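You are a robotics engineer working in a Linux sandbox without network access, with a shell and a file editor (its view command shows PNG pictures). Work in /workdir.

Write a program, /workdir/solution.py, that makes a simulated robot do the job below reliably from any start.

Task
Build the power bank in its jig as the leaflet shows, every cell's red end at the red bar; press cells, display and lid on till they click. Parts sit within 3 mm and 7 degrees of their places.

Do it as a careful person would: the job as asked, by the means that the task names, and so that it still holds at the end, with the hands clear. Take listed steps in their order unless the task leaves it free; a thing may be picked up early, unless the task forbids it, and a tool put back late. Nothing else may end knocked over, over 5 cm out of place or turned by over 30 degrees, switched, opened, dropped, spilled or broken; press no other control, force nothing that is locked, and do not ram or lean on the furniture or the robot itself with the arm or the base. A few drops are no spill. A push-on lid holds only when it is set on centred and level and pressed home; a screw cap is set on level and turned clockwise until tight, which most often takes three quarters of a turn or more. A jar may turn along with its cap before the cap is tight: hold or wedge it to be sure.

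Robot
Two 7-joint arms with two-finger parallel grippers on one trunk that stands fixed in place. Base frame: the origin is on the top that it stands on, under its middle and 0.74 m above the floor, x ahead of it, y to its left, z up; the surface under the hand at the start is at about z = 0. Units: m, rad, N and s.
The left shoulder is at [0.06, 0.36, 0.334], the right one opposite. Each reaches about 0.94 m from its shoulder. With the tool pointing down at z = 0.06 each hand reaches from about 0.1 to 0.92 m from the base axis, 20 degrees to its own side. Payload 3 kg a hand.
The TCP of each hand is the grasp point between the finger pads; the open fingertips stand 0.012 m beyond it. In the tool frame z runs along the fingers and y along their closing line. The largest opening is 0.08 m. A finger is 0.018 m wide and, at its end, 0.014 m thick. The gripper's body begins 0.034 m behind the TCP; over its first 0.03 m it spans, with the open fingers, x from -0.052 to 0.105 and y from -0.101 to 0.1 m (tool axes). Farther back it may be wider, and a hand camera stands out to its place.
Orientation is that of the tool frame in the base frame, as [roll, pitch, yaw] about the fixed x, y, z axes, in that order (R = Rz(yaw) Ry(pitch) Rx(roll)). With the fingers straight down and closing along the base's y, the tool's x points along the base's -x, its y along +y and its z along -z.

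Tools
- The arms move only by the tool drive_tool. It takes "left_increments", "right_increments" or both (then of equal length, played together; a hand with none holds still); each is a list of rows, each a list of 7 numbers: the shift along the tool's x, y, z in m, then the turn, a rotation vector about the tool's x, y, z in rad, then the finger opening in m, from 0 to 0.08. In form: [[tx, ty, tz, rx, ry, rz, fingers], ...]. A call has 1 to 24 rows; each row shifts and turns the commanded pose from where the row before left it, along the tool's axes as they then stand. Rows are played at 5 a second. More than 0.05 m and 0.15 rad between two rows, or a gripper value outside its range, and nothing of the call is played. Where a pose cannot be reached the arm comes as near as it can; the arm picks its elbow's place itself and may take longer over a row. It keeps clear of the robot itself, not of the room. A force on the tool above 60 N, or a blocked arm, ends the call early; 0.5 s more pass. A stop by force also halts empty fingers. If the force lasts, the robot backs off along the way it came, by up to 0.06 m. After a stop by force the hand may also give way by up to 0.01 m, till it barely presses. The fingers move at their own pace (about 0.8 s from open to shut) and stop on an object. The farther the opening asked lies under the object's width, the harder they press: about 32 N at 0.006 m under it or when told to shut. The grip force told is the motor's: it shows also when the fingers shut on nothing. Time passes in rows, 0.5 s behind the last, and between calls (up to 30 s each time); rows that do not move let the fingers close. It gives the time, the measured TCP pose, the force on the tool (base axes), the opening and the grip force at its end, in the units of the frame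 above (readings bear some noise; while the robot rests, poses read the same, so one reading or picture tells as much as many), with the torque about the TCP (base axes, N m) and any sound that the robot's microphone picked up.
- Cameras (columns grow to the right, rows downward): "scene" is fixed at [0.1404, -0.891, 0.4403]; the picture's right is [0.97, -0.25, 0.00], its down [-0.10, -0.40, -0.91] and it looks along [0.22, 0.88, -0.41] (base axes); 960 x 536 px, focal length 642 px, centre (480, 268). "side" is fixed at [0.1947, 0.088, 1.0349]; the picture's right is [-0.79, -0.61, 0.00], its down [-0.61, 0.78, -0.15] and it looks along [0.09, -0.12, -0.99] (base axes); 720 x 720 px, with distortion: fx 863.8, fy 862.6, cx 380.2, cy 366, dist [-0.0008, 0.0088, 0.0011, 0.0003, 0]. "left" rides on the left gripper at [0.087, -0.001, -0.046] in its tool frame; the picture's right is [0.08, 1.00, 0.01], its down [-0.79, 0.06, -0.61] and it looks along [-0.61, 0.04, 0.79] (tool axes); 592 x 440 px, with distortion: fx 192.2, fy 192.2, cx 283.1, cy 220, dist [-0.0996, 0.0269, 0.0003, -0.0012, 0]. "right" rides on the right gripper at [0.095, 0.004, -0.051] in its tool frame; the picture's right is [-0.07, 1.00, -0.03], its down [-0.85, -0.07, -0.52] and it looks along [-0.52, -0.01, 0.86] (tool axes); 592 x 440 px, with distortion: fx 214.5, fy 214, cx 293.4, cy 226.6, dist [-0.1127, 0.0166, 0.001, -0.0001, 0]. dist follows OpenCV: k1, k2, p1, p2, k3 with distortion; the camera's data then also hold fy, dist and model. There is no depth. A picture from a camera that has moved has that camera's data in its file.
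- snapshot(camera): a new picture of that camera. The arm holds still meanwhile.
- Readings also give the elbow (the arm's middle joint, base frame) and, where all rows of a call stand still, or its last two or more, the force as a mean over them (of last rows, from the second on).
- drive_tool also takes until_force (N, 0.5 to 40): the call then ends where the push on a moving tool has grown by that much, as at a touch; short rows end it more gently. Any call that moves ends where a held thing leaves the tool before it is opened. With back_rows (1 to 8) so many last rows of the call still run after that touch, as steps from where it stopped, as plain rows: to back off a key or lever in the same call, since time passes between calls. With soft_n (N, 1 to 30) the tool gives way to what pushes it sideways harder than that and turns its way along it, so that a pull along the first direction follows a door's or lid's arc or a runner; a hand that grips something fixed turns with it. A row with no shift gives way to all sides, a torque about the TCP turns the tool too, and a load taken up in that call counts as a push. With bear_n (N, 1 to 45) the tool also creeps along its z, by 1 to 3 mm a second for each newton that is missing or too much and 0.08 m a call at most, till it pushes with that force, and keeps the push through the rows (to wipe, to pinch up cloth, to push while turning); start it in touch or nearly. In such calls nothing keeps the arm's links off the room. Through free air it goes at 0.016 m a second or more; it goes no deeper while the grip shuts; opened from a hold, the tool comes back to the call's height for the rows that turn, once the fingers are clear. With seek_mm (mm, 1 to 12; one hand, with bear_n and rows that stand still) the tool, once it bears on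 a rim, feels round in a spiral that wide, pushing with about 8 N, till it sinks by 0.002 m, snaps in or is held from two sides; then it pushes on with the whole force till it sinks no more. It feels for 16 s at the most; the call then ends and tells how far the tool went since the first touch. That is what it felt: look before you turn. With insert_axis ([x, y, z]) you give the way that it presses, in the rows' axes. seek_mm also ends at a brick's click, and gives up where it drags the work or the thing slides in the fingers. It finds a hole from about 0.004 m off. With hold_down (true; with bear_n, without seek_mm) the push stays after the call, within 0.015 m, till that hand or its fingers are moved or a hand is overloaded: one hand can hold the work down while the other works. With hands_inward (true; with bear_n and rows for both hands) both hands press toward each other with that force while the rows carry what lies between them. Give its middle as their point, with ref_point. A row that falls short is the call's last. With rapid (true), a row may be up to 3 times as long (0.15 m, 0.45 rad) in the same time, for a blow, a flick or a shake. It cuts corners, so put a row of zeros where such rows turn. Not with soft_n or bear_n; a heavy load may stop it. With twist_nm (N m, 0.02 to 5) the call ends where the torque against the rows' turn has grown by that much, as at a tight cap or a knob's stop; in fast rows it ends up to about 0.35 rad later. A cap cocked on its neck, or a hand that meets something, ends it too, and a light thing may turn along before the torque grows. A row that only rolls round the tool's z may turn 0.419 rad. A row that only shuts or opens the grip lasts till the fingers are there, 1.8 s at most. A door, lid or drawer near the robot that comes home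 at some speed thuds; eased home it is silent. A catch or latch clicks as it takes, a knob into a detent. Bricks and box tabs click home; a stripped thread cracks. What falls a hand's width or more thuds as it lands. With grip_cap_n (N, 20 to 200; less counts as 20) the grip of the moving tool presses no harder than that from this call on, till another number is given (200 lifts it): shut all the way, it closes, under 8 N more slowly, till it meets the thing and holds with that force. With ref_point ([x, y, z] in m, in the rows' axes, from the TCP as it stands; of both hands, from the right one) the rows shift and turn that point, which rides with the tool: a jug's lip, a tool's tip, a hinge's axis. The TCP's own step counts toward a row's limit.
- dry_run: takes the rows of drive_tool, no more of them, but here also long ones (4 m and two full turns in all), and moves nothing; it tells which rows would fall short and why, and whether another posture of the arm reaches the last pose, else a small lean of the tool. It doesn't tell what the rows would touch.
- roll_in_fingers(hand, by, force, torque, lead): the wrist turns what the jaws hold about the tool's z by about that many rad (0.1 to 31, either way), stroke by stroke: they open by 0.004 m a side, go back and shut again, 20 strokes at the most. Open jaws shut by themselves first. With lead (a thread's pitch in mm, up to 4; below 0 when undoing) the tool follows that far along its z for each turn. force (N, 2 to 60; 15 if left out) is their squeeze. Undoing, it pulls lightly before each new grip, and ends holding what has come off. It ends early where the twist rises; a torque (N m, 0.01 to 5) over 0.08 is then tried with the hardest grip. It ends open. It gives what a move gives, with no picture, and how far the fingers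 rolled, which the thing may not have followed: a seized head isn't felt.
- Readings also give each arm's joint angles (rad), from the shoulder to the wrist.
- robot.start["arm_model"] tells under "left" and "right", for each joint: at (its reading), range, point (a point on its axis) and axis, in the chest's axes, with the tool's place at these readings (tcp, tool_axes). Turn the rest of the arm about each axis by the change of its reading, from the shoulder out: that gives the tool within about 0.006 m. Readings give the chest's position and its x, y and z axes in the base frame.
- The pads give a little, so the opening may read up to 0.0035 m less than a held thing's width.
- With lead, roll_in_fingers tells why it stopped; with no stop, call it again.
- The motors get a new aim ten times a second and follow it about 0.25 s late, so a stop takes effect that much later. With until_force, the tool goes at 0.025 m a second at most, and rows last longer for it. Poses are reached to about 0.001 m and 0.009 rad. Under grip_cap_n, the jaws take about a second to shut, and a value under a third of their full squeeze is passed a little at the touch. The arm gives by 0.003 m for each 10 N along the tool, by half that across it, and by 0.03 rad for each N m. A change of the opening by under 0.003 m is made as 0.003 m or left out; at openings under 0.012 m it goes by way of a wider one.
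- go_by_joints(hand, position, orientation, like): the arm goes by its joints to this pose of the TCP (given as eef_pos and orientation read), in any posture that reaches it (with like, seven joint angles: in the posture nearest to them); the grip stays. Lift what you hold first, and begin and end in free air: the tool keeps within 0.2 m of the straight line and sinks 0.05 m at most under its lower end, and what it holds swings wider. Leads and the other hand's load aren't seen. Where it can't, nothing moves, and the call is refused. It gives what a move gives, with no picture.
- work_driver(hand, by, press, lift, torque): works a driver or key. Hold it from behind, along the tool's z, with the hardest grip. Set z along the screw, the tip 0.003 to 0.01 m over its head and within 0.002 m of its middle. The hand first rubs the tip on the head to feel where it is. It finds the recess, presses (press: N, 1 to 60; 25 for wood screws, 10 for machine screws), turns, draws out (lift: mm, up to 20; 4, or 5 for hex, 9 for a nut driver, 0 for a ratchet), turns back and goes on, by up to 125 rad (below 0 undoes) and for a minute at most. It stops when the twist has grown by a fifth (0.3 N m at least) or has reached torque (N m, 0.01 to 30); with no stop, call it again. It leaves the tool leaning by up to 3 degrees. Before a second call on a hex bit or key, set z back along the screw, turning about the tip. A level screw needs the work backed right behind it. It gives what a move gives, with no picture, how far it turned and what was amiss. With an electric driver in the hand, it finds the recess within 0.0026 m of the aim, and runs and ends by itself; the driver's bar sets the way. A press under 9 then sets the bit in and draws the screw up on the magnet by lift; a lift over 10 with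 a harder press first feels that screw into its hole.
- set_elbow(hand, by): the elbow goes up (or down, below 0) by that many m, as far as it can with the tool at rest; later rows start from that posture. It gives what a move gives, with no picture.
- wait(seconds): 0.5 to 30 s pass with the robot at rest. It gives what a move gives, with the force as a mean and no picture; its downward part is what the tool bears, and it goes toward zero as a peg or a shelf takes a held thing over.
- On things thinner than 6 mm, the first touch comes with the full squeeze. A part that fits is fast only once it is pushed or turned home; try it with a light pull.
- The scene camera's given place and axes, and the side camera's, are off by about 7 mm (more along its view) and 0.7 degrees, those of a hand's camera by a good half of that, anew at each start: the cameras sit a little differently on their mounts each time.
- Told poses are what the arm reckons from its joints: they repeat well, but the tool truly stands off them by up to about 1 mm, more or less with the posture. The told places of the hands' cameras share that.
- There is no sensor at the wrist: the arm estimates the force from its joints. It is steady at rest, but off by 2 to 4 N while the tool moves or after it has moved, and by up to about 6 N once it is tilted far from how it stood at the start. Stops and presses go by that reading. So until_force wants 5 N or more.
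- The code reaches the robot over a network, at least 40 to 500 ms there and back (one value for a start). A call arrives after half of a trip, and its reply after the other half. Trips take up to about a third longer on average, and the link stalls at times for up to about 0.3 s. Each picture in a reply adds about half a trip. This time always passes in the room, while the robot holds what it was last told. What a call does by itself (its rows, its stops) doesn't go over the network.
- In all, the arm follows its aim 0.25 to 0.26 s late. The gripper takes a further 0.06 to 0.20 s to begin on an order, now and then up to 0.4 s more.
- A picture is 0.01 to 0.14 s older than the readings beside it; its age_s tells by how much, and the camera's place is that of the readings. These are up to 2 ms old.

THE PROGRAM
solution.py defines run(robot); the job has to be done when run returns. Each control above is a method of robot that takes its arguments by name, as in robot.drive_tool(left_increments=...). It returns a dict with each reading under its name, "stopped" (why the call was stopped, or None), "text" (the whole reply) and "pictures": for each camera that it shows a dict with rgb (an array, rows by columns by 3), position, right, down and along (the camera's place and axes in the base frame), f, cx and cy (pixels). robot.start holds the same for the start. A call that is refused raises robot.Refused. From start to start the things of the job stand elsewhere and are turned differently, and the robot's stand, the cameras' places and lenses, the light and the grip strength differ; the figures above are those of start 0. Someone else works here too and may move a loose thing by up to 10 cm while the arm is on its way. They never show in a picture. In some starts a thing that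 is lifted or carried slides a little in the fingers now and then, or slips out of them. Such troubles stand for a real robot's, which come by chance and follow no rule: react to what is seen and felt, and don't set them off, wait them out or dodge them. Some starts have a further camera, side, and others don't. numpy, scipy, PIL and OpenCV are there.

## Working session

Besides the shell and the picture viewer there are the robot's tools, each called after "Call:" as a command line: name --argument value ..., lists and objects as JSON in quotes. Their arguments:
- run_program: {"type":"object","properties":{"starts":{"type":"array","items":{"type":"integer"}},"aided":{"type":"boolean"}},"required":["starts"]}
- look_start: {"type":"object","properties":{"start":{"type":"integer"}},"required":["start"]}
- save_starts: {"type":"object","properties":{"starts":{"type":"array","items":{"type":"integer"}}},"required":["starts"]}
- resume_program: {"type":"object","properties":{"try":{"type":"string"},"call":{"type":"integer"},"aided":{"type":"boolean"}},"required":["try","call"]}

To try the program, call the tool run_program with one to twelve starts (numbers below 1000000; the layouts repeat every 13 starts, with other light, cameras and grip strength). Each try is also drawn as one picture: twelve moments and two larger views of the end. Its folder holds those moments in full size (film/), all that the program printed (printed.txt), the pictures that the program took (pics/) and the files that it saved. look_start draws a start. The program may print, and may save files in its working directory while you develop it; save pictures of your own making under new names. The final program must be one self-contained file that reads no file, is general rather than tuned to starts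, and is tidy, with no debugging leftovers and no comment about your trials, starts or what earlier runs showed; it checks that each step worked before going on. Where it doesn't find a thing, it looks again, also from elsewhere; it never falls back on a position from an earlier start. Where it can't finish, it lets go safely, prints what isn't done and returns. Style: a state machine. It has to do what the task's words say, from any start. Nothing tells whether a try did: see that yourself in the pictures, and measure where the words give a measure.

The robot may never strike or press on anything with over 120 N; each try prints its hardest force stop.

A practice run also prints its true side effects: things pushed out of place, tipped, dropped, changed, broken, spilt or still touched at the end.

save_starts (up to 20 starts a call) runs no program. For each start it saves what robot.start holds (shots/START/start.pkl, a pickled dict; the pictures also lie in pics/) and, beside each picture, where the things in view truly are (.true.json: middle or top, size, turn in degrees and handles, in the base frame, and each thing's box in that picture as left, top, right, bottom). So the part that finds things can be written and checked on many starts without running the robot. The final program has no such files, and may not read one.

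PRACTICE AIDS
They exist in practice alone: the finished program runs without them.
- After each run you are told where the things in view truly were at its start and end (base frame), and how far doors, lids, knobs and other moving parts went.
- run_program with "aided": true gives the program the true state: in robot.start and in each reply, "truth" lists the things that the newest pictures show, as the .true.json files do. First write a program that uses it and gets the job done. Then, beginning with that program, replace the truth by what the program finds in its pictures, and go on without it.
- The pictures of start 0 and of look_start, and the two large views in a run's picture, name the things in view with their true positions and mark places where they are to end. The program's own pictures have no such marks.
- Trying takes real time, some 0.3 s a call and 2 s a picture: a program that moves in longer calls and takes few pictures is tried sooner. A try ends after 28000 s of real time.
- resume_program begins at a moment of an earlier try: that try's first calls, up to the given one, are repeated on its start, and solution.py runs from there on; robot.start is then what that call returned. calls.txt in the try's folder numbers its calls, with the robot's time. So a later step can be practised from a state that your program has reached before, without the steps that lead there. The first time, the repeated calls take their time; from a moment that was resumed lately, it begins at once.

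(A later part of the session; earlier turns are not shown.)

View /workdir/v/a.png

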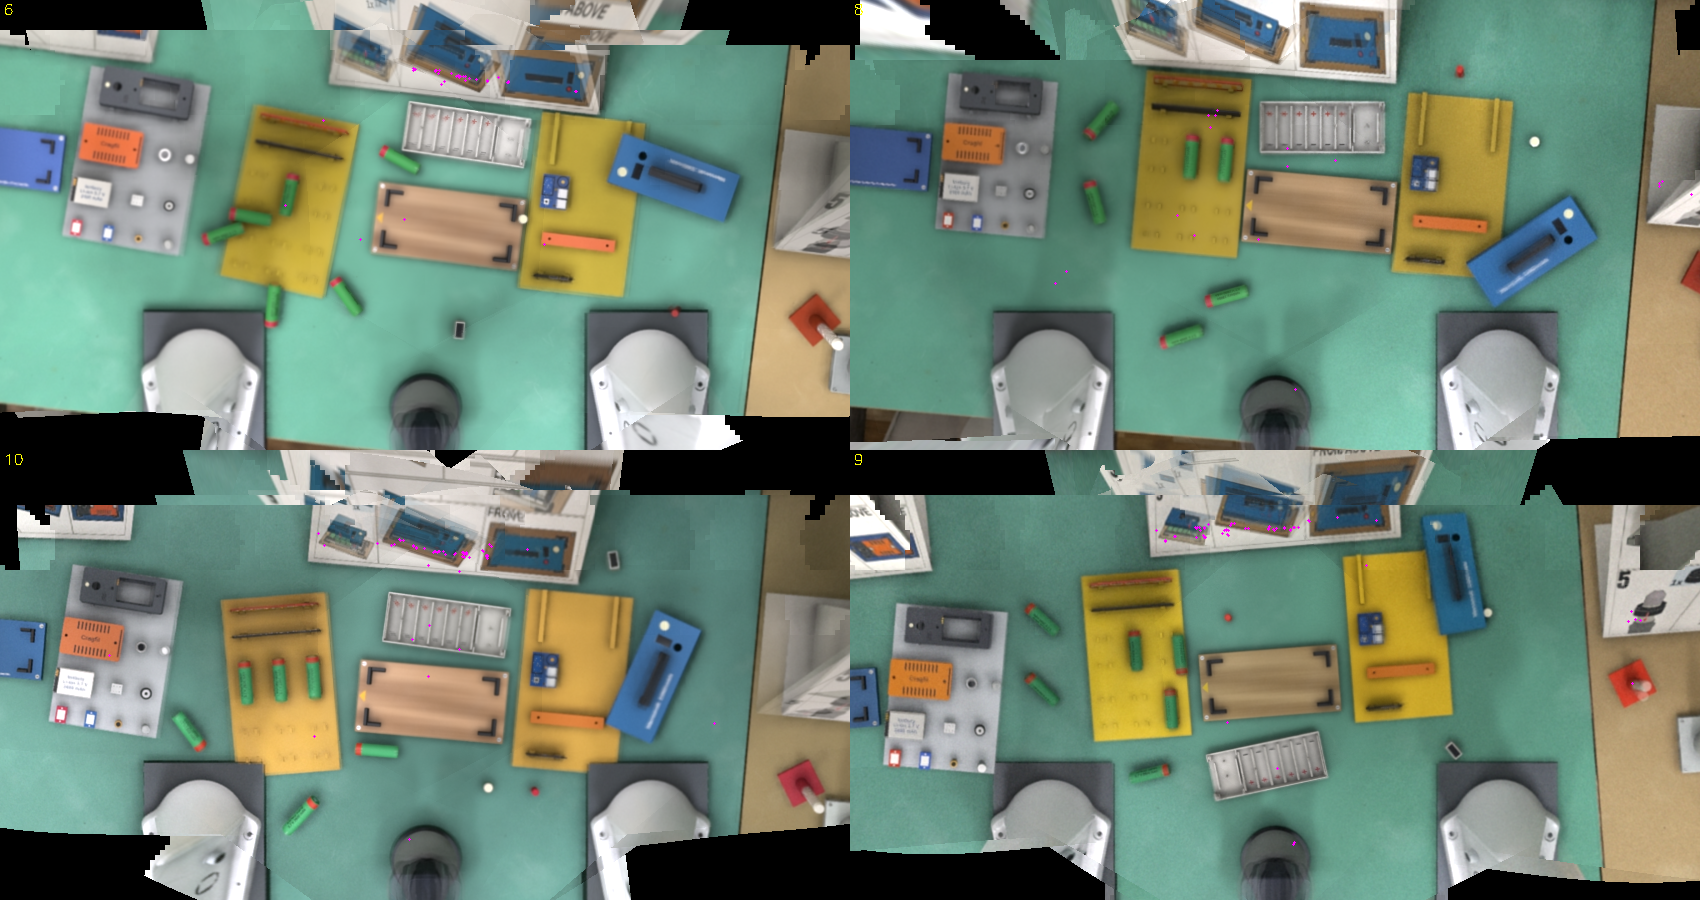

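View /workdir/v/b.png

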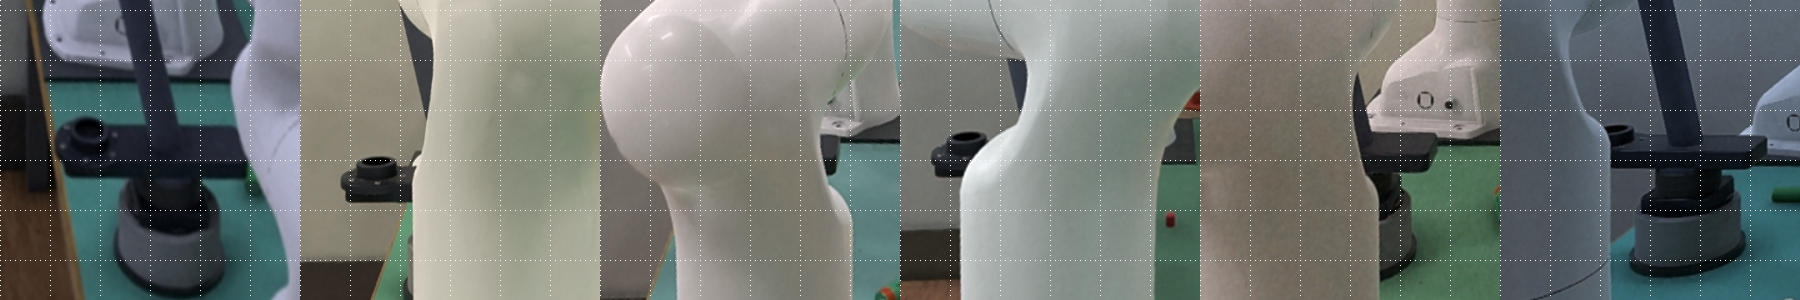

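```bash
cd /workdir && ls && ls src dev runs && wc -l src/*.py dev/*.py
```

```text
dev
pics
runs
shots
solution.py
src
start0
tab.py
v
dev:
ba0.py
ba1.py
cal004.pkl
cams004.pkl
dims.py
lab.py
m0.py
t1.py
t2.py
tracks.pkl
vlib.py
x1.py
x2.py
x3.py
xlib.py

runs:
002_start4
003_start4
004_start4
005_start0
005_start1
005_start10
005_start11
005_start12
005_start2
005_start3
005_start5
005_start6
005_start7
005_start8
005_start9

src:
a_head.py
b_shapes.py
c_vision.py
   67 src/a_head.py
  284 src/b_shapes.py
  339 src/c_vision.py
   48 dev/ba0.py
   47 dev/ba1.py
   51 dev/dims.py
   38 dev/lab.py
   22 dev/m0.py
   17 dev/t1.py
   18 dev/t2.py
   15 dev/vlib.py
   23 dev/x1.py
   35 dev/x2.py
   15 dev/x3.py
   43 dev/xlib.py
 1062 total
```

```bash
cd /workdir && cat src/a_head.py src/b_shapes.py
```

```text
"""Builds the power bank in its jig with two arms and their hand cameras.

Lengths are in mm and angles in rad, except where the robot is spoken to. A pose is a 4 x 4 matrix.
A part's own axes are those of the finished power bank: x from the cells toward the board,
y toward the red bar, z up.
"""
import itertools

import cv2
import numpy as np
from scipy.spatial.transform import Rotation

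X, Y, Z = np.eye(3)


# ---------------------------------------------------------------------------------------- geometry

def pose(at=(0, 0, 0), turn=(0, 0, 0)):
    T = np.eye(4)
    T[:3, :3] = Rotation.from_rotvec(np.array(turn, float)).as_matrix()
    T[:3, 3] = at
    return T


def inverse(T):
    return np.linalg.inv(T)


def carry(T, points):
    return np.asarray(points) @ T[:3, :3].T + T[:3, 3]


def nudged(T, step):
    """T shifted by step[:3] and turned about its own origin by step[3:], both in base axes."""
    out = pose(turn=step[3:]) @ T
    out[:3, 3] = T[:3, 3] + step[:3]
    return out


def difference(T, origin):
    """The step that nudges origin into T."""
    turn = Rotation.from_matrix(T[:3, :3] @ origin[:3, :3].T).as_rotvec()
    return np.r_[T[:3, 3] - origin[:3, 3], turn]


def raised(T, by):
    return pose(by * Z) @ T


def unit(v):
    return v / np.maximum(np.linalg.norm(v, axis=-1, keepdims=True), 1e-12)


def dot(a, b):
    return (a * b).sum(-1)


def wrapped(angle):
    return (angle + np.pi) % (2 * np.pi) - np.pi


def heading(v):
    return np.arctan2(v[1], v[0])


def angle_between(a, b):
    return np.arccos(np.clip(dot(unit(a), unit(b)), -1, 1))


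# ------------------------------------------------------------------------------- the parts' shapes
# Sizes of the kit at scale 1. The true scale is measured along with the cameras.

JIG_PLATE = (113.5, 54.4, 8.0)              # half length, half width, height
JIG_SCREW = (107.75, 48.8, 3.25)            # x, y, radius
JIG_END_STOP = (94.2, 100.2, 18.5, 44.4)    # x from, to, y from, to
JIG_SIDE_STOP = (74.5, 94.2, 38.5, 44.4)
JIG_STOP_HEIGHT = 6.6
SHELL = (93.4, 37.8, 12.0, 1.8, 2.0)        # half length, half width, height, wall, floor
SHELL_SIGN = (23.85, 4.0, 1.0)              # y, half length and half width of the + and - strokes
LEDGE = (48.7, 83.5, 1.0, 21.8, 8.5)        # both x, half width, half length, height
PITCH = 22.1                                # from cell to cell
BAYS_X = -24.05                             # the middle of the six bays
RIB = (1.5, 32.3, 13.0)                     # half width, half length, height
BAR = (66.9, 1.15, 17.0)
BOARD = (19.8, 25.8, 1.6)
SOCKET = (5.4, 19.3, -17.0, -1.1, 6.5, 8.2) # x from, to, both y, half width, top
LAMP_AT = (10.4, 16.4)
DISPLAY_AT = (-11.05, 7.9)
SWITCH_AT = (-11.05, -16.0)
SWITCH = (4.0, 4.6, 10.0)                   # half width, top, top of the stem
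BOARD_HOLE = (1.3, 3.95, -21.5, 1.95)       # x, both y, radius
DIODE = (2.6, 1.8)                          # radius, top
RING = (8.6, 7.7, 4.6)                      # outer and inner radius, top
FRAME = (8.5, 14.5, 1.0, 4.1)               # half width, half length, wall, top
PLATE = (1.15, 29.1, 20.1)
CELL = (9.1, 32.4, 22.5, 30.9)              # radius, half length, both edges of the red band
STRAP = (55.4, 8.85, 2.4)
STRAP_HOLE = (44.2, 2.03)
BUTTON = (5.4, 13.4, 0.5)                   # radius, height, bevel
REFLECTOR = (7.4, 10.0, 6.6)                # radius, height, radius of its bright top
DISPLAY = (6.92, 12.87, 10.0, 5.68, 11.5)   # half width, half length, height, the same of the screen
LID = (93.4, 37.8, 13.3)
HANDLE = (-45.1, 42.5, 6.8, 21.0, 28.4)     # x from, to, half width, z from, to
LID_WINDOW = (55.55, 7.85, 6.4, 11.85)
LID_LENS = (77.0, 16.3, 7.1)
LID_HOLE = (55.5, -16.0, 6.3)

WHITE, BLACK, RED, BLUE, GREEN, YELLOW = range(6)
ROUND = ((0.26, 0.96), (0.7, 0.7), (0.96, 0.26))    # three rectangles that fill a circle


class Shape:
    """Boxes that fill a part, and points on the edges by which it is seen.

    An edge point has the normal of its face, the way out of the face and the face's colour.
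    A rim point shows only where the edge is part of the outline.
    """

    def __init__(self, spacing, glints=False):
        self.spacing = spacing
        self.glints = glints    # how large a glinting part looks depends on the light
        self.edges, self.flanks, self.solids = [], [], []

    def solid(self, a, b):
        self.solids.append((np.minimum(a, b), np.maximum(a, b)))

    def post(self, radius, height):
        for wide, long in ROUND:
            self.solid((-wide * radius, -long * radius, 0), (wide * radius, long * radius, height))

    def spread(self, a, b):
        a, b = np.array(a, float), np.array(b, float)
        count = max(1, round(np.linalg.norm(b - a) / self.spacing))
        return a + np.outer((np.arange(count) + 0.7) / (count + 0.4), b - a)

    def line(self, a, b, normal, out, colour, rim=False):
        self.edges += [np.r_[p, normal, out, colour, rim] for p in self.spread(a, b)]

    def patch(self, a, b, colour, normal=Z, rim=False):
        middle, half = np.add(a, b) / 2, np.abs(np.subtract(b, a)) / 2
        for out in (X, -X, Y, -Y, Z, -Z):
            if out @ normal == 0:
                along = np.cross(normal, out) * half
                self.line(middle + out * half - along, middle + out * half + along, normal, out, colour, rim)

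    def box(self, a, b, colour):
        self.solid(a, b)
        middle, half = np.add(a, b) / 2, np.abs(np.subtract(b, a)) / 2
        for normal in (X, -X, Y, -Y, Z, -Z):
            centre, span = middle + normal * half, half * (normal == 0)
            self.patch(centre - span, centre + span, colour, normal, rim=True)

    def spokes(self, radius, axis):
        turns = np.linspace(0, 2 * np.pi, max(12, 4 * round(1.6 * radius / self.spacing)), endpoint=False)
        return np.outer(np.cos(turns), X) + np.outer(np.sin(turns), np.cross(axis, X))

    def disc(self, centre, radius, colour, normal=Z, rim=False, hole=False):
        for spoke in self.spokes(radius, normal):
            self.edges.append(np.r_[centre + radius * spoke, normal, -spoke if hole else spoke, colour, rim])

    def girdle(self, centre, radius, out, colour, rim=False):
        for spoke in self.spokes(radius, out):
            self.edges.append(np.r_[centre + radius * spoke, spoke, out, colour, rim])

    def flank(self, a, b, radius, colour):
        self.flanks += [np.r_[p, unit(np.subtract(b, a)), radius, colour] for p in self.spread(a, b)]

    def done(self):
        self.edges = np.array(self.edges).reshape(-1, 11)
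        self.flanks = np.array(self.flanks).reshape(-1, 8)
        self.solids = np.array(self.solids, float)
        self.low, self.high = self.solids[:, 0].min(0), self.solids[:, 1].max(0)
        return self

    def seen_from(self, eye):
        """Points, tangents, ways out and colours of the edges that face an eye."""
        point, normal, out = self.edges[:, :3], self.edges[:, 3:6], self.edges[:, 6:9]
        colour, rim = self.edges[:, 9], self.edges[:, 10] > 0
        sight = unit(eye - point)
        shows = np.where(rim, (dot(normal, sight) > 0) & (dot(out, sight) <= 0), dot(normal, sight) > 0.3)
        found = [(point[shows], np.cross(normal, out)[shows], (out + normal * rim[:, None])[shows], colour[shows])]
        centre, axis, radius = self.flanks[:, :3], self.flanks[:, 3:6], self.flanks[:, 6:7]
        toward = eye - centre - dot(eye - centre, axis)[:, None] * axis
        lean = np.minimum(radius / np.linalg.norm(toward, axis=1, keepdims=True), 1)
        for side in (1, -1):
            spoke = unit(toward) * lean + side * np.cross(axis, unit(toward)) * np.sqrt(1 - lean ** 2)
            found.append((centre + radius * spoke, axis, spoke, self.flanks[:, 7]))
        point, tangent, out, colour = (np.concatenate(part) for part in zip(*found))
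        return point, tangent, out, colour.astype(int)


def jig_shape():
    """The origin is the middle of the plate's top."""
    s = Shape(4.0)
    x, y, height = JIG_PLATE
    s.solid((-x, -y, -height), (x, y, 0))
    for sx, sy in itertools.product((1, -1), repeat=2):
        s.disc(np.array([sx * JIG_SCREW[0], sy * JIG_SCREW[1], 0.3]), JIG_SCREW[2], WHITE)
        top, flip = JIG_STOP_HEIGHT, np.array([sx, sy, 1])
        x0, x1, y0, y1 = JIG_END_STOP
        s.solid(flip * (x0, y0, 0), flip * (x1, y1, top))
        s.line(flip * (x1, y0, top), flip * (x1, y1, top), Z, sx * X, BLACK, rim=True)
        s.line(flip * (x1, y0, 0), flip * (x1, y1, 0), sx * X, -Z, BLACK, rim=True)
        s.line(flip * (x0, y0, 0), flip * (x0, JIG_SIDE_STOP[2], 0), -sx * X, -Z, BLACK, rim=True)
        x0, x1, y0, y1 = JIG_SIDE_STOP
        s.solid(flip * (x0, y0, 0), flip * (x1, y1, top))
        s.line(flip * (x0, y1, top), flip * (x1, y1, top), Z, sy * Y, BLACK, rim=True)
        s.line(flip * (x0, y1, 0), flip * (x1, y1, 0), sy * Y, -Z, BLACK, rim=True)
        s.line(flip * (x0, y0, 0), flip * (x1, y0, 0), -sy * Y, -Z, BLACK, rim=True)
    for side in (1, -1):
        s.line((-x, side * y, 0), (x, side * y, 0), Z, side * Y, RED, rim=True)
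    return s.done()


def bay_x(index):
    return BAYS_X + (index - 2.5) * PITCH


def shell_shape():
    s = Shape(3.0)
    x, y, height, wall, floor = SHELL
    s.solid((-x, -y, 0), (x, y, floor))
    s.solid((-x, -y, 0), (wall - x, y, height))
    s.line((-x, -y, height), (-x, y, height), Z, -X, WHITE)
    for side in (1, -1):
        s.solid((-x, side * (y - wall), 0), (x, side * y, height))
        s.solid((x - 7, side * 25, 0), (x, side * y, height + 1))
        s.line((-x, side * y, height), (x, side * y, height), Z, side * Y, WHITE)
        s.line((x, side * 25, height), (x, side * y, height), Z, X, WHITE)
    for rib in range(7):
        s.solid((bay_x(rib - 0.5) - RIB[0], -RIB[1], 0), (bay_x(rib - 0.5) + RIB[0], RIB[1], RIB[2]))
    for rib in (1, 5):
        s.solid((bay_x(rib - 0.5) - 1.5, -1.5, 0), (bay_x(rib - 0.5) + 1.5, 1.5, 22.7))
    for ledge in LEDGE[:2]:
        s.solid((ledge - LEDGE[2], -LEDGE[3], 0), (ledge + LEDGE[2], LEDGE[3], LEDGE[4]))
    at, long, short = SHELL_SIGN
    for bay in map(bay_x, range(6)):
        s.patch((bay - long, -at - short, floor), (bay + long, -at + short, floor), BLACK)
        for arm, across in ((X, Y), (-X, Y), (Y, X), (-Y, X)):
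            middle = np.array([bay, at, floor])
            s.line(middle + long * arm, middle + long * arm, Z, arm, RED)
            for out in (across, -across):
                s.line(middle + 0.65 * long * arm + short * out, middle + 0.65 * long * arm + short * out, Z, out, RED)
    return s.done()


def bar_shape(colour, back):
    """The contacts are on the face opposite to back."""
    s = Shape(3.0)
    x, y, height = BAR
    s.solid((-x, -y, 0), (x, y, height))
    s.patch((-x, back * y, 0), (x, back * y, height), colour, back * Y, rim=True)
    s.line((-x, back * y, height), (x, back * y, height), Z, back * Y, colour, rim=True)
    s.line((-x, -back * y, height), (x, -back * y, height), Z, -back * Y, colour, rim=True)
    s.spacing = 0.8
    for end in (1, -1):
        s.line((end * x, -0.6 * y, height), (end * x, 0.6 * y, height), Z, end * X, colour, rim=True)
        s.patch((end * x, -y, 0), (end * x, y, height), colour, end * X, rim=True)
    return s.done()


def board_shape():
    s = Shape(2.0)
    x, y, top = BOARD
    s.box((-x, -y, 0), (x, y, top), BLUE)
    for at in SOCKET[2:4]:
        s.solid((SOCKET[0], at - SOCKET[4], top), (SOCKET[1], at + SOCKET[4], SOCKET[5]))
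        s.patch((SOCKET[0], at - SOCKET[4], SOCKET[5]), (SOCKET[1], at + SOCKET[4], SOCKET[5]), WHITE, rim=True)
    for at in BOARD_HOLE[1:3]:
        s.disc(np.array([BOARD_HOLE[0], at, top]), BOARD_HOLE[3], BLUE, rim=True, hole=True)
    s.disc(np.r_[LAMP_AT, DIODE[1]], DIODE[0], YELLOW)
    low, high = np.subtract(SWITCH_AT, SWITCH[0]), np.add(SWITCH_AT, SWITCH[0])
    s.solid(np.r_[low, top], np.r_[high, SWITCH[1]])
    s.solid(np.r_[low + 2, top], np.r_[high - 2, SWITCH[2]])
    s.patch(np.r_[low, SWITCH[1]], np.r_[high, SWITCH[1]], WHITE, rim=True)
    return s.done()


def plate_shape():
    s = Shape(2.0)
    s.box((-PLATE[0], -PLATE[1], 0), PLATE, BLACK)
    return s.done()


def cell_shape():
    """The origin is the cell's middle."""
    s = Shape(2.0)
    radius, end, band, band_end = CELL
    for wide, high in ROUND:
        s.solid((-wide * radius, -end, -high * radius), (wide * radius, end, high * radius))
    s.flank((2 - end) * Y, (band - 1) * Y, radius, GREEN)
    s.flank((band + 1) * Y, (end - 2) * Y, radius, RED)
    s.girdle(band * Y, radius, -Y, RED)
    s.girdle(band_end * Y, radius, Y, RED)
    s.girdle(-end * Y, radius - 0.3, -Y, GREEN, rim=True)
    return s.done()


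def strap_shape():
    s = Shape(2.5)
    s.box((-STRAP[0], -STRAP[1], 0), STRAP, RED)
    for side in (1, -1):
        s.disc(np.array([side * STRAP_HOLE[0], 0, STRAP[2]]), STRAP_HOLE[1], RED, hole=True)
    return s.done()


def button_shape():
    s = Shape(1.2)
    radius, height, bevel = BUTTON
    s.post(radius, height)
    s.flank(0.5 * Z, (height - 0.5) * Z, radius, RED)
    for centre, out, rim in (((height - bevel / 2) * Z, Z, radius - bevel / 2), (0 * Z, -Z, radius)):
        s.disc(centre, rim, RED, out, rim=True)
        s.girdle(centre, rim, out, RED, rim=True)
    return s.done()


def reflector_shape():
    s = Shape(1.0, glints=True)
    radius, height, lens = REFLECTOR
    s.post(radius, height)
    s.disc(height * Z, lens, WHITE)
    return s.done()


def display_shape():
    s = Shape(1.5)
    x, y, height, screen_x, screen_y = DISPLAY
    s.solid((-x, -y, 0), (x, y, height))
    s.patch((-x, -y, height), (x, y, height), WHITE, rim=True)
    s.patch((-screen_x, -screen_y, height), (screen_x, screen_y, height), BLACK)
    return s.done()


def lid_shape():
    s = Shape(3.0)
    x, y, top = LID
    s.box((-x, -y, 0), (x, y, top), BLUE)
    s.solid((HANDLE[0], -HANDLE[2], top), (HANDLE[1], HANDLE[2], HANDLE[4]))
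    s.patch((HANDLE[0], -HANDLE[2], HANDLE[4]), (HANDLE[1], HANDLE[2], HANDLE[4]), BLACK, rim=True)
    s.spacing = 1.5
    middle, half = np.array(LID_WINDOW[:2]), np.array(LID_WINDOW[2:])
    s.patch(np.r_[middle - half, top], np.r_[middle + half, top], BLACK)
    s.disc(np.r_[LID_LENS[:2], top], LID_LENS[2], WHITE)
    s.disc(np.r_[LID_HOLE[:2], top], LID_HOLE[2], BLUE, rim=True, hole=True)
    return s.done()


SHAPES = {"jig": jig_shape(), "shell": shell_shape(), "red bar": bar_shape(RED, 1), "black bar": bar_shape(BLACK, -1),
          "board": board_shape(), "port plate": plate_shape(), "cell": cell_shape(), "strap": strap_shape(),
          "button": button_shape(), "reflector": reflector_shape(), "display": display_shape(), "lid": lid_shape()}
```

```bash
cd /workdir && cat src/c_vision.py
```

```text
# ----------------------------------------------------------------------- cameras and edge fitting

MOUNT_DOUBT = np.r_[6.0, 6.0, 9.0, 0.015, 0.015, 0.015, np.full(7, 0.0007)]  # shift, turn, joint zeros
READING_DOUBT = np.r_[np.full(3, 0.06), np.full(3, 0.0002)]
EDGE_DOUBT = 0.6    # px
FAINT = 0.07        # weakest contrast that counts as an edge


def finger_boxes(gap):
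    """Boxes that fill the two fingers, in tool axes."""
    pieces = ((9, 0, 15.2, -6.5, 12), (9, 6, 20, -14, -6.5), (9, 11, 26, -24, -14), (11, 11, 26.5, -36, -24))
    return np.array([np.sort([(-x, side * (gap / 2 + near), top), (x, side * (gap / 2 + far), end)], axis=0)
                     for x, near, far, top, end in pieces for side in (1, -1)])


PALM_BOX = np.array([[(-30.0, -104, -110), (30, 104, -32)]])


def crossed(points, eye, boxes):
    """Which of the lines of sight from the points to the eye pass through one of the boxes."""
    way = eye - points
    way = np.where(np.abs(way) < 1e-6, 1e-6, way)[:, None]
    a, b = (boxes[:, 0] - points[:, None]) / way, (boxes[:, 1] - points[:, None]) / way
    enters, leaves = np.minimum(a, b).max(-1), np.maximum(a, b).min(-1)
    return ((enters < leaves) & (leaves > 0) & (enters < 1)).any(1)


class Rig:
    """An arm's joints and hand camera, with the measured errors of the camera's mount and the joints' zeros."""

    def __init__(self, model, chest):
        self.model, self.chest = model, chest
        self.error = np.zeros(13)
        self.balance = np.ones(3, np.float32)

    def joint_lines(self, joints):
        T, axes, points = self.chest, [], []
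        for axis, point, turn in zip(self.model["axis"], self.model["point"], np.subtract(joints, self.model["at"])):
            axis, point = unit(np.array(axis)), 1000 * np.array(point)
            axes.append(T[:3, :3] @ axis)
            points.append(carry(T, point))
            T = T @ pose(point, axis * turn) @ pose(-point)
        return np.array(axes), np.array(points)

    def joint_effect(self, joints, at):
        """How a pose at this place shifts and turns with each joint."""
        axes, points = self.joint_lines(joints)
        return np.c_[np.cross(axes, at - points), axes].T

    def true_pose(self, told, joints):
        return nudged(told, self.joint_effect(joints, told[:3, 3]) @ self.error[6:])


class View:
    """A picture from a hand camera."""

    def __init__(self, picture, rig, tool, joints, gap):
        self.rig, self.told_tool, self.joints, self.gap = rig, tool, joints, gap
        self.raw = picture["rgb"]
        self.focus = np.array([picture["f"], picture.get("fy", picture["f"])])
        self.centre = np.array([picture["cx"], picture["cy"]]) - 0.5
        self.lens = np.array(picture.get("dist", np.zeros(5)), float)
        self.size = np.array(self.raw.shape[1::-1])
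        axes = Rotation.from_matrix(np.c_[picture["right"], picture["down"], picture["along"]])
        self.told = pose(1000 * np.array(picture["position"]), axes.as_rotvec())
        self.effect = np.c_[np.kron(np.eye(2), self.told[:3, :3]), rig.joint_effect(joints, self.told[:3, 3])]
        self.develop()
        self.correct()

    def develop(self):
        self.rgb = cv2.GaussianBlur(self.raw * self.rig.balance, (0, 0), 0.6)

    def correct(self):
        self.pose = nudged(self.told, self.effect @ self.rig.error)
        self.eye = self.pose[:3, 3]
        self.tool = self.rig.true_pose(self.told_tool, self.joints)

    def project(self, points):
        """Pixels of the points, and which of them lie in the picture."""
        local = (points - self.eye) @ self.pose[:3, :3]
        x, y = np.clip(np.moveaxis(local[..., :2] / np.maximum(local[..., 2:], 1), -1, 0), -4, 4)
        k1, k2, p1, p2, k3 = self.lens
        r = x * x + y * y
        bulge = 1 + r * (k1 + r * (k2 + r * k3))
        pixels = np.stack([x * bulge + 2 * p1 * x * y + p2 * (r + 2 * x * x),
                           y * bulge + 2 * p2 * x * y + p1 * (r + 2 * y * y)], -1) * self.focus + self.centre
        unfolded = (r < 4) & (1 + r * (3 * k1 + r * (5 * k2 + r * 7 * k3)) > 0.3)
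        return pixels, (local[..., 2] > 20) & unfolded & ((pixels > 4) & (pixels < self.size - 5)).all(-1)

    def rays(self, pixels):
        """Lines of sight through the pixels, in the camera's axes."""
        matrix = np.array([[self.focus[0], 0, self.centre[0]], [0, self.focus[1], self.centre[1]], [0, 0, 1]])
        flat = cv2.undistortPointsIter(np.array(pixels, float).reshape(-1, 1, 2), matrix, self.lens,
                                       None, None, (3, 40, 1e-6)).reshape(-1, 2)
        return unit(np.c_[flat, np.ones(len(flat))])

    def colours(self, pixels):
        return cv2.remap(self.rgb, pixels.astype(np.float32), None, cv2.INTER_CUBIC, borderMode=cv2.BORDER_REPLICATE)

    def behind_gripper(self, points, margin=1.5):
        to_tool = inverse(self.tool)
        boxes = np.r_[finger_boxes(self.gap), PALM_BOX] + margin * np.array([[-1], [1]])
        return crossed(carry(to_tool, points), carry(to_tool, self.eye), boxes)


class Thing:
    def __init__(self, kind, at, scale):
        self.kind, self.pose, self.scale = kind, at, scale
        self.shape = SHAPES[kind]

    def place(self, points):
        return carry(self.pose, self.scale * np.asarray(points, float))

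    def local(self, points):
        return carry(inverse(self.pose), points) / self.scale

    @property
    def middle(self):
        return self.place((self.shape.low + self.shape.high) / 2)

    @property
    def radius(self):
        return self.scale * np.linalg.norm(self.shape.high - self.shape.low) / 2

    def hides(self, points, eye, margin):
        return crossed(self.local(points), self.local(eye), self.shape.solids + margin * np.array([[-1], [1]]))


def tints(rgb):
    """How white, black, red, blue, green and yellow the colours are."""
    r, g, b = np.moveaxis(rgb, -1, 0)
    return np.stack([rgb.min(-1), -rgb.max(-1), r - 1.25 * g, 1.5 * (b - g), 2 * g - 1.3 * r - 1.7 * b, r - b])


class Edges:
    """A thing's edge points as a picture shows them, each looked for within reach px of where it should be."""

    def __init__(self, thing, view, reach, others=()):
        self.thing, self.view = thing, view
        point, tangent, out, colour = thing.shape.seen_from(thing.local(view.eye))
        placed = thing.place(point)
        pixel, shows = view.project(placed)
        along = view.project(thing.place(point + 0.1 * tangent))[0] - pixel
        outward = view.project(thing.place(point + 0.1 * out))[0] - pixel
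        if shows.any():
            shows &= ~view.behind_gripper(placed) & ~thing.hides(placed, view.eye, -0.35)
            for other in others:
                if other is not thing and np.linalg.norm(other.middle - thing.middle) < other.radius + thing.radius + 60:
                    shows &= ~other.hides(placed, view.eye, 0.3)
        self.point, self.colour, self.count = point[shows], colour[shows], int(shows.sum())
        self.contrast, self.plane = np.zeros(0), np.zeros((0, 3))
        if self.count:
            along = unit(along[shows])
            across = along[:, ::-1] * (1, -1)
            across *= np.where(dot(across, outward[shows]) < 0, -1, 1)[:, None]
            offset = self.search(pixel[shows], along, across, reach + 2 * thing.shape.glints)
            self.pixel = pixel[shows] + (offset - thing.shape.glints * np.median(offset))[:, None] * across
            ray = view.rays(self.pixel)
            plane = np.cross(ray, view.rays(self.pixel + along))
            self.plane = plane / (dot(plane, view.rays(self.pixel + across)) + 1e-12)[:, None]

    def search(self, pixel, along, across, reach):
        """Offsets of the edges: the face's colour picks each one, and the step in colour there pins it down."""
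        offsets = np.arange(-round(2 * reach) - 6, round(2 * reach) + 7) / 2
        line = pixel[:, None] + offsets[:, None] * across[:, None]
        rgb = sum(self.view.colours(line + aside * along[:, None]) for aside in (-0.7, 0, 0.7)) / 3
        each = np.arange(self.count)
        tint = tints(rgb)[self.colour, each]
        drop = (tint[:, :-6] + tint[:, 1:-5] - tint[:, 5:-1] - tint[:, 6:])[:, 3:-3] / 2
        best = np.argmax(drop * np.exp(-0.5 * (offsets[6:-6] / reach) ** 2), 1) + 6
        inside, outside = rgb[each, best - 3], rgb[each, best + 3]
        self.contrast = drop[each, best - 6] / (np.maximum(inside, outside).max(-1) + 25)
        change = inside - outside
        change = change + 2 * change.mean(-1, keepdims=True)
        slope = np.pad(dot(rgb[:, :-2] - rgb[:, 2:], change[:, None]), ((0, 0), (1, 1)))
        best = best + np.argmax(slope[each[:, None], best[:, None] + np.arange(-2, 3)], 1) - 2
        before, peak, after = (slope[each, best + k] for k in (-1, 0, 1))
        self.contrast[(before > peak) | (after > peak)] = 0
        return offsets[best] + np.clip(0.25 * (after - before) / np.maximum(2 * peak - before - after, 1e-6), -0.5, 0.5)

    def errors(self):
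        """For each point: how many px it lies off its edge, how that grows with its place, and the place."""
        placed = self.thing.place(self.point)
        sight = placed - self.view.eye
        distance = np.linalg.norm(sight, axis=1, keepdims=True)
        gradient = self.plane @ self.view.pose[:3, :3].T / distance
        return dot(gradient, sight), gradient, placed

    def weights(self, error, tolerance):
        trust = np.clip((self.contrast - FAINT / 2) / (3 * FAINT), 0, 1)
        return trust / (1 + (error / tolerance) ** 2) ** 2 / EDGE_DOUBT ** 2

    def agree(self, tolerance=0.8):
        return (np.abs(self.errors()[0]) < tolerance) & (self.contrast > FAINT)


def sensitivity(gradient, placed, pivot):
    return np.c_[gradient, np.cross(placed - pivot, gradient)]


def stiffness(shift, turn, axes=np.eye(3)):
    """How firmly a pose is believed, from the doubt in its shifts along and turns about the given axes."""
    frame = np.kron(np.eye(2), axes)
    return frame @ np.diag(1 / np.r_[shift, turn] ** 2.0) @ frame.T


def agreement(thing, views, others=()):
    """The share of the thing's visible edge points that the pictures bear out, and how many there are."""
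    found = np.concatenate([Edges(thing, view, 2, others).agree() for view in views])
    return found.sum() / (len(found) + 2), len(found)


def fit(thing, views, belief, expected=None, others=(), reaches=(5, 3, 1.5, 1.5)):
    """Moves the thing till its edges lie on the pictures'. Returns how firmly they hold it there."""
    expected = thing.pose if expected is None else expected
    for reach in reaches:
        found = [Edges(thing, view, reach, others) for view in views]
        for tolerance in (reach, 0.6 * reach, 0.4 * reach):
            firmness, pull = belief.copy(), belief @ difference(thing.pose, expected)
            for edges in found:
                error, gradient, placed = edges.errors()
                rows = sensitivity(gradient, placed, thing.pose[:3, 3])
                weighted = rows.T * edges.weights(error, tolerance) / max(1, reach / 1.5) ** 2
                firmness += weighted @ rows
                pull += weighted @ error
            thing.pose = nudged(thing.pose, -np.linalg.solve(firmness, pull))
    return firmness


def calibrate_by_edges(things, views, rigs, reaches=(3, 2, 1.5, 1.5)):
    """Refines the rigs' errors, the things' poses and their common scale together."""
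    first = 13 * len(rigs) + 1
    size = first + 6 * len(things)
    doubt = np.r_[np.tile(MOUNT_DOUBT, len(rigs)), 0.02, np.tile([3, 3, 3, 0.03, 0.03, 0.03], len(things))]
    for reach in reaches:
        firmness, pull = np.diag(1 / doubt ** 2), np.zeros(size)
        pull[:first - 1] = np.concatenate([rig.error / MOUNT_DOUBT ** 2 for rig in rigs])
        for view in views:
            joint = np.diag(np.r_[np.zeros(size), 1 / READING_DOUBT ** 2, 0])
            for index, thing in enumerate(things):
                edges = Edges(thing, view, reach, things)
                error, gradient, placed = edges.errors()
                camera = -sensitivity(gradient, placed, view.eye)
                rows = np.c_[camera @ view.effect, dot(gradient, placed - thing.pose[:3, 3]) / thing.scale,
                             sensitivity(gradient, placed, thing.pose[:3, 3]), camera, error]
                slots = np.r_[13 * rigs.index(view.rig) + np.arange(13), first - 1,
                              first + 6 * index + np.arange(6), size + np.arange(7)]
                joint[np.ix_(slots, slots)] += rows.T * edges.weights(error, 0.4 * reach) @ rows
            own = slice(size, size + 6)
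            joint -= joint[:, own] @ np.linalg.solve(joint[own, own], joint[own])
            firmness += joint[:size, :size]
            pull += joint[:size, -1]
        step = -np.linalg.solve(firmness, pull)
        for index, rig in enumerate(rigs):
            rig.error = rig.error + step[13 * index:13 * index + 13]
        for thing, own_step in zip(things, step[first:].reshape(-1, 6)):
            thing.pose, thing.scale = nudged(thing.pose, own_step), thing.scale + step[first - 1]
        for view in views:
            view.correct()


def plan_view(view, height, grain, radius):
    """The picture as seen from straight above, on the level at this height: image, what is seen, places."""
    steps = np.arange(-radius, radius, grain, dtype=np.float32)
    places = np.dstack([*np.meshgrid(view.eye[0] + steps, view.eye[1] - steps), np.full((len(steps),) * 2, height)])
    pixels, seen = view.project(places)
    coarse = places[::4, ::4]
    covered = view.behind_gripper(coarse.reshape(-1, 3), 4).reshape(coarse.shape[:2])
    seen &= ~np.kron(covered, np.ones((4, 4), bool))[:len(steps), :len(steps)]
    return view.colours(pixels), seen, places


def landmarks(view):
    """Lines of sight, in the camera's axes, to distinct spots of a picture, and their descriptions."""
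    grain = 0.8 * view.eye[2] / view.focus[0]
    image, seen, places = plan_view(view, 0, grain, 1.5 * view.eye[2])
    grey = image.mean(-1)
    grey = np.clip(grey * 220 / np.percentile(grey[seen], 99), 0, 255).astype(np.uint8)
    spots, looks = cv2.SIFT_create(900, contrastThreshold=0.02).detectAndCompute(
        grey, cv2.erode(seen.astype(np.uint8), np.ones((9, 9))))
    small = [i for i, spot in enumerate(spots) if spot.size < 10]
    if len(small) < 3:
        return None
    at = np.array([spots[i].pt for i in small]) - 0.25
    found = places[0, 0] + grain * np.c_[at[:, 0], -at[:, 1], np.zeros(len(at))]
    return unit((found - view.eye) @ view.pose[:3, :3]), looks[small]


def meeting(eyes, rays):
    """Where pairs of lines of sight come nearest, how far along each that is, and by what angle they miss."""
    base, normal = eyes[1] - eyes[0], np.cross(rays[0], rays[1])
    lengths = np.array([dot(np.cross(base, ray), normal) for ray in rays[::-1]]) / (dot(normal, normal) + 1e-12)
    miss = dot(base, unit(normal)) / (np.hypot(*lengths) + 1e-6)
    return (eyes + lengths[..., None] * rays).mean(0), lengths, miss


def calibrate_by_landmarks(views, rigs):
    """Finds the rigs' errors from spots that show in two pictures. Returns the spots' places."""
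    marks = [landmarks(view) for view in views]
    owners, sights = [], []
    for i, j in itertools.combinations([i for i, mark in enumerate(marks) if mark], 2):
        if 50 < np.linalg.norm(views[i].eye - views[j].eye) < 300:
            for best, second in cv2.BFMatcher().knnMatch(marks[i][1], marks[j][1], k=2):
                if best.distance < min(0.75 * second.distance, 220):
                    owners.append((i, j))
                    sights.append((marks[i][0][best.queryIdx], marks[j][0][best.trainIdx]))
    owners, sights = np.array(owners, int).reshape(-1, 2).T, np.array(sights).reshape(-1, 2, 3).transpose(1, 0, 2)

    def meet(errors):
        poses = np.array([nudged(view.told, view.effect @ errors.reshape(-1, 13)[rigs.index(view.rig)])
                          for view in views])[owners]
        return meeting(poses[..., :3, 3], np.einsum("knij,knj->kni", poses[..., :3, :3], sights))

    errors, doubt = np.concatenate([rig.error for rig in rigs]), np.tile(MOUNT_DOUBT, len(rigs))
    for tolerance in np.geomspace(0.03, 0.0015, 12):
        places, lengths, miss = meet(errors)
        sound = (lengths.min(0) > 100) & (lengths.max(0) < 600) & (places[:, 2] > -40)
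        rows = np.array([(meet(errors + 1e-3 * step)[2] - miss) * 1e3 for step in np.diag(doubt)]).T
        weighted = rows.T * sound / (1 + (miss / tolerance) ** 2) ** 2 / (3 * tolerance) ** 2
        errors = errors - doubt * np.linalg.solve(weighted @ rows + np.eye(len(doubt)), weighted @ miss + errors / doubt)
    for rig, error in zip(rigs, errors.reshape(-1, 13)):
        rig.error = error
    for view in views:
        view.correct()
    places, _, miss = meet(errors)
    return places[sound & (np.abs(miss) < 0.002)]


def balance_colours(rig, views):
    """Takes the palest things that a camera has seen for white."""
    own = [view for view in views if view.rig is rig]
    rgb = np.concatenate([cv2.resize(view.raw, (74, 55), interpolation=cv2.INTER_AREA).reshape(-1, 3) for view in own])
    rgb = rgb[rgb.max(1) < 245]
    white = rgb[rgb.min(1) >= np.percentile(rgb.min(1), 90)].mean(0)
    rig.balance = (180 / white).astype(np.float32)
    for view in own:
        view.develop()
```

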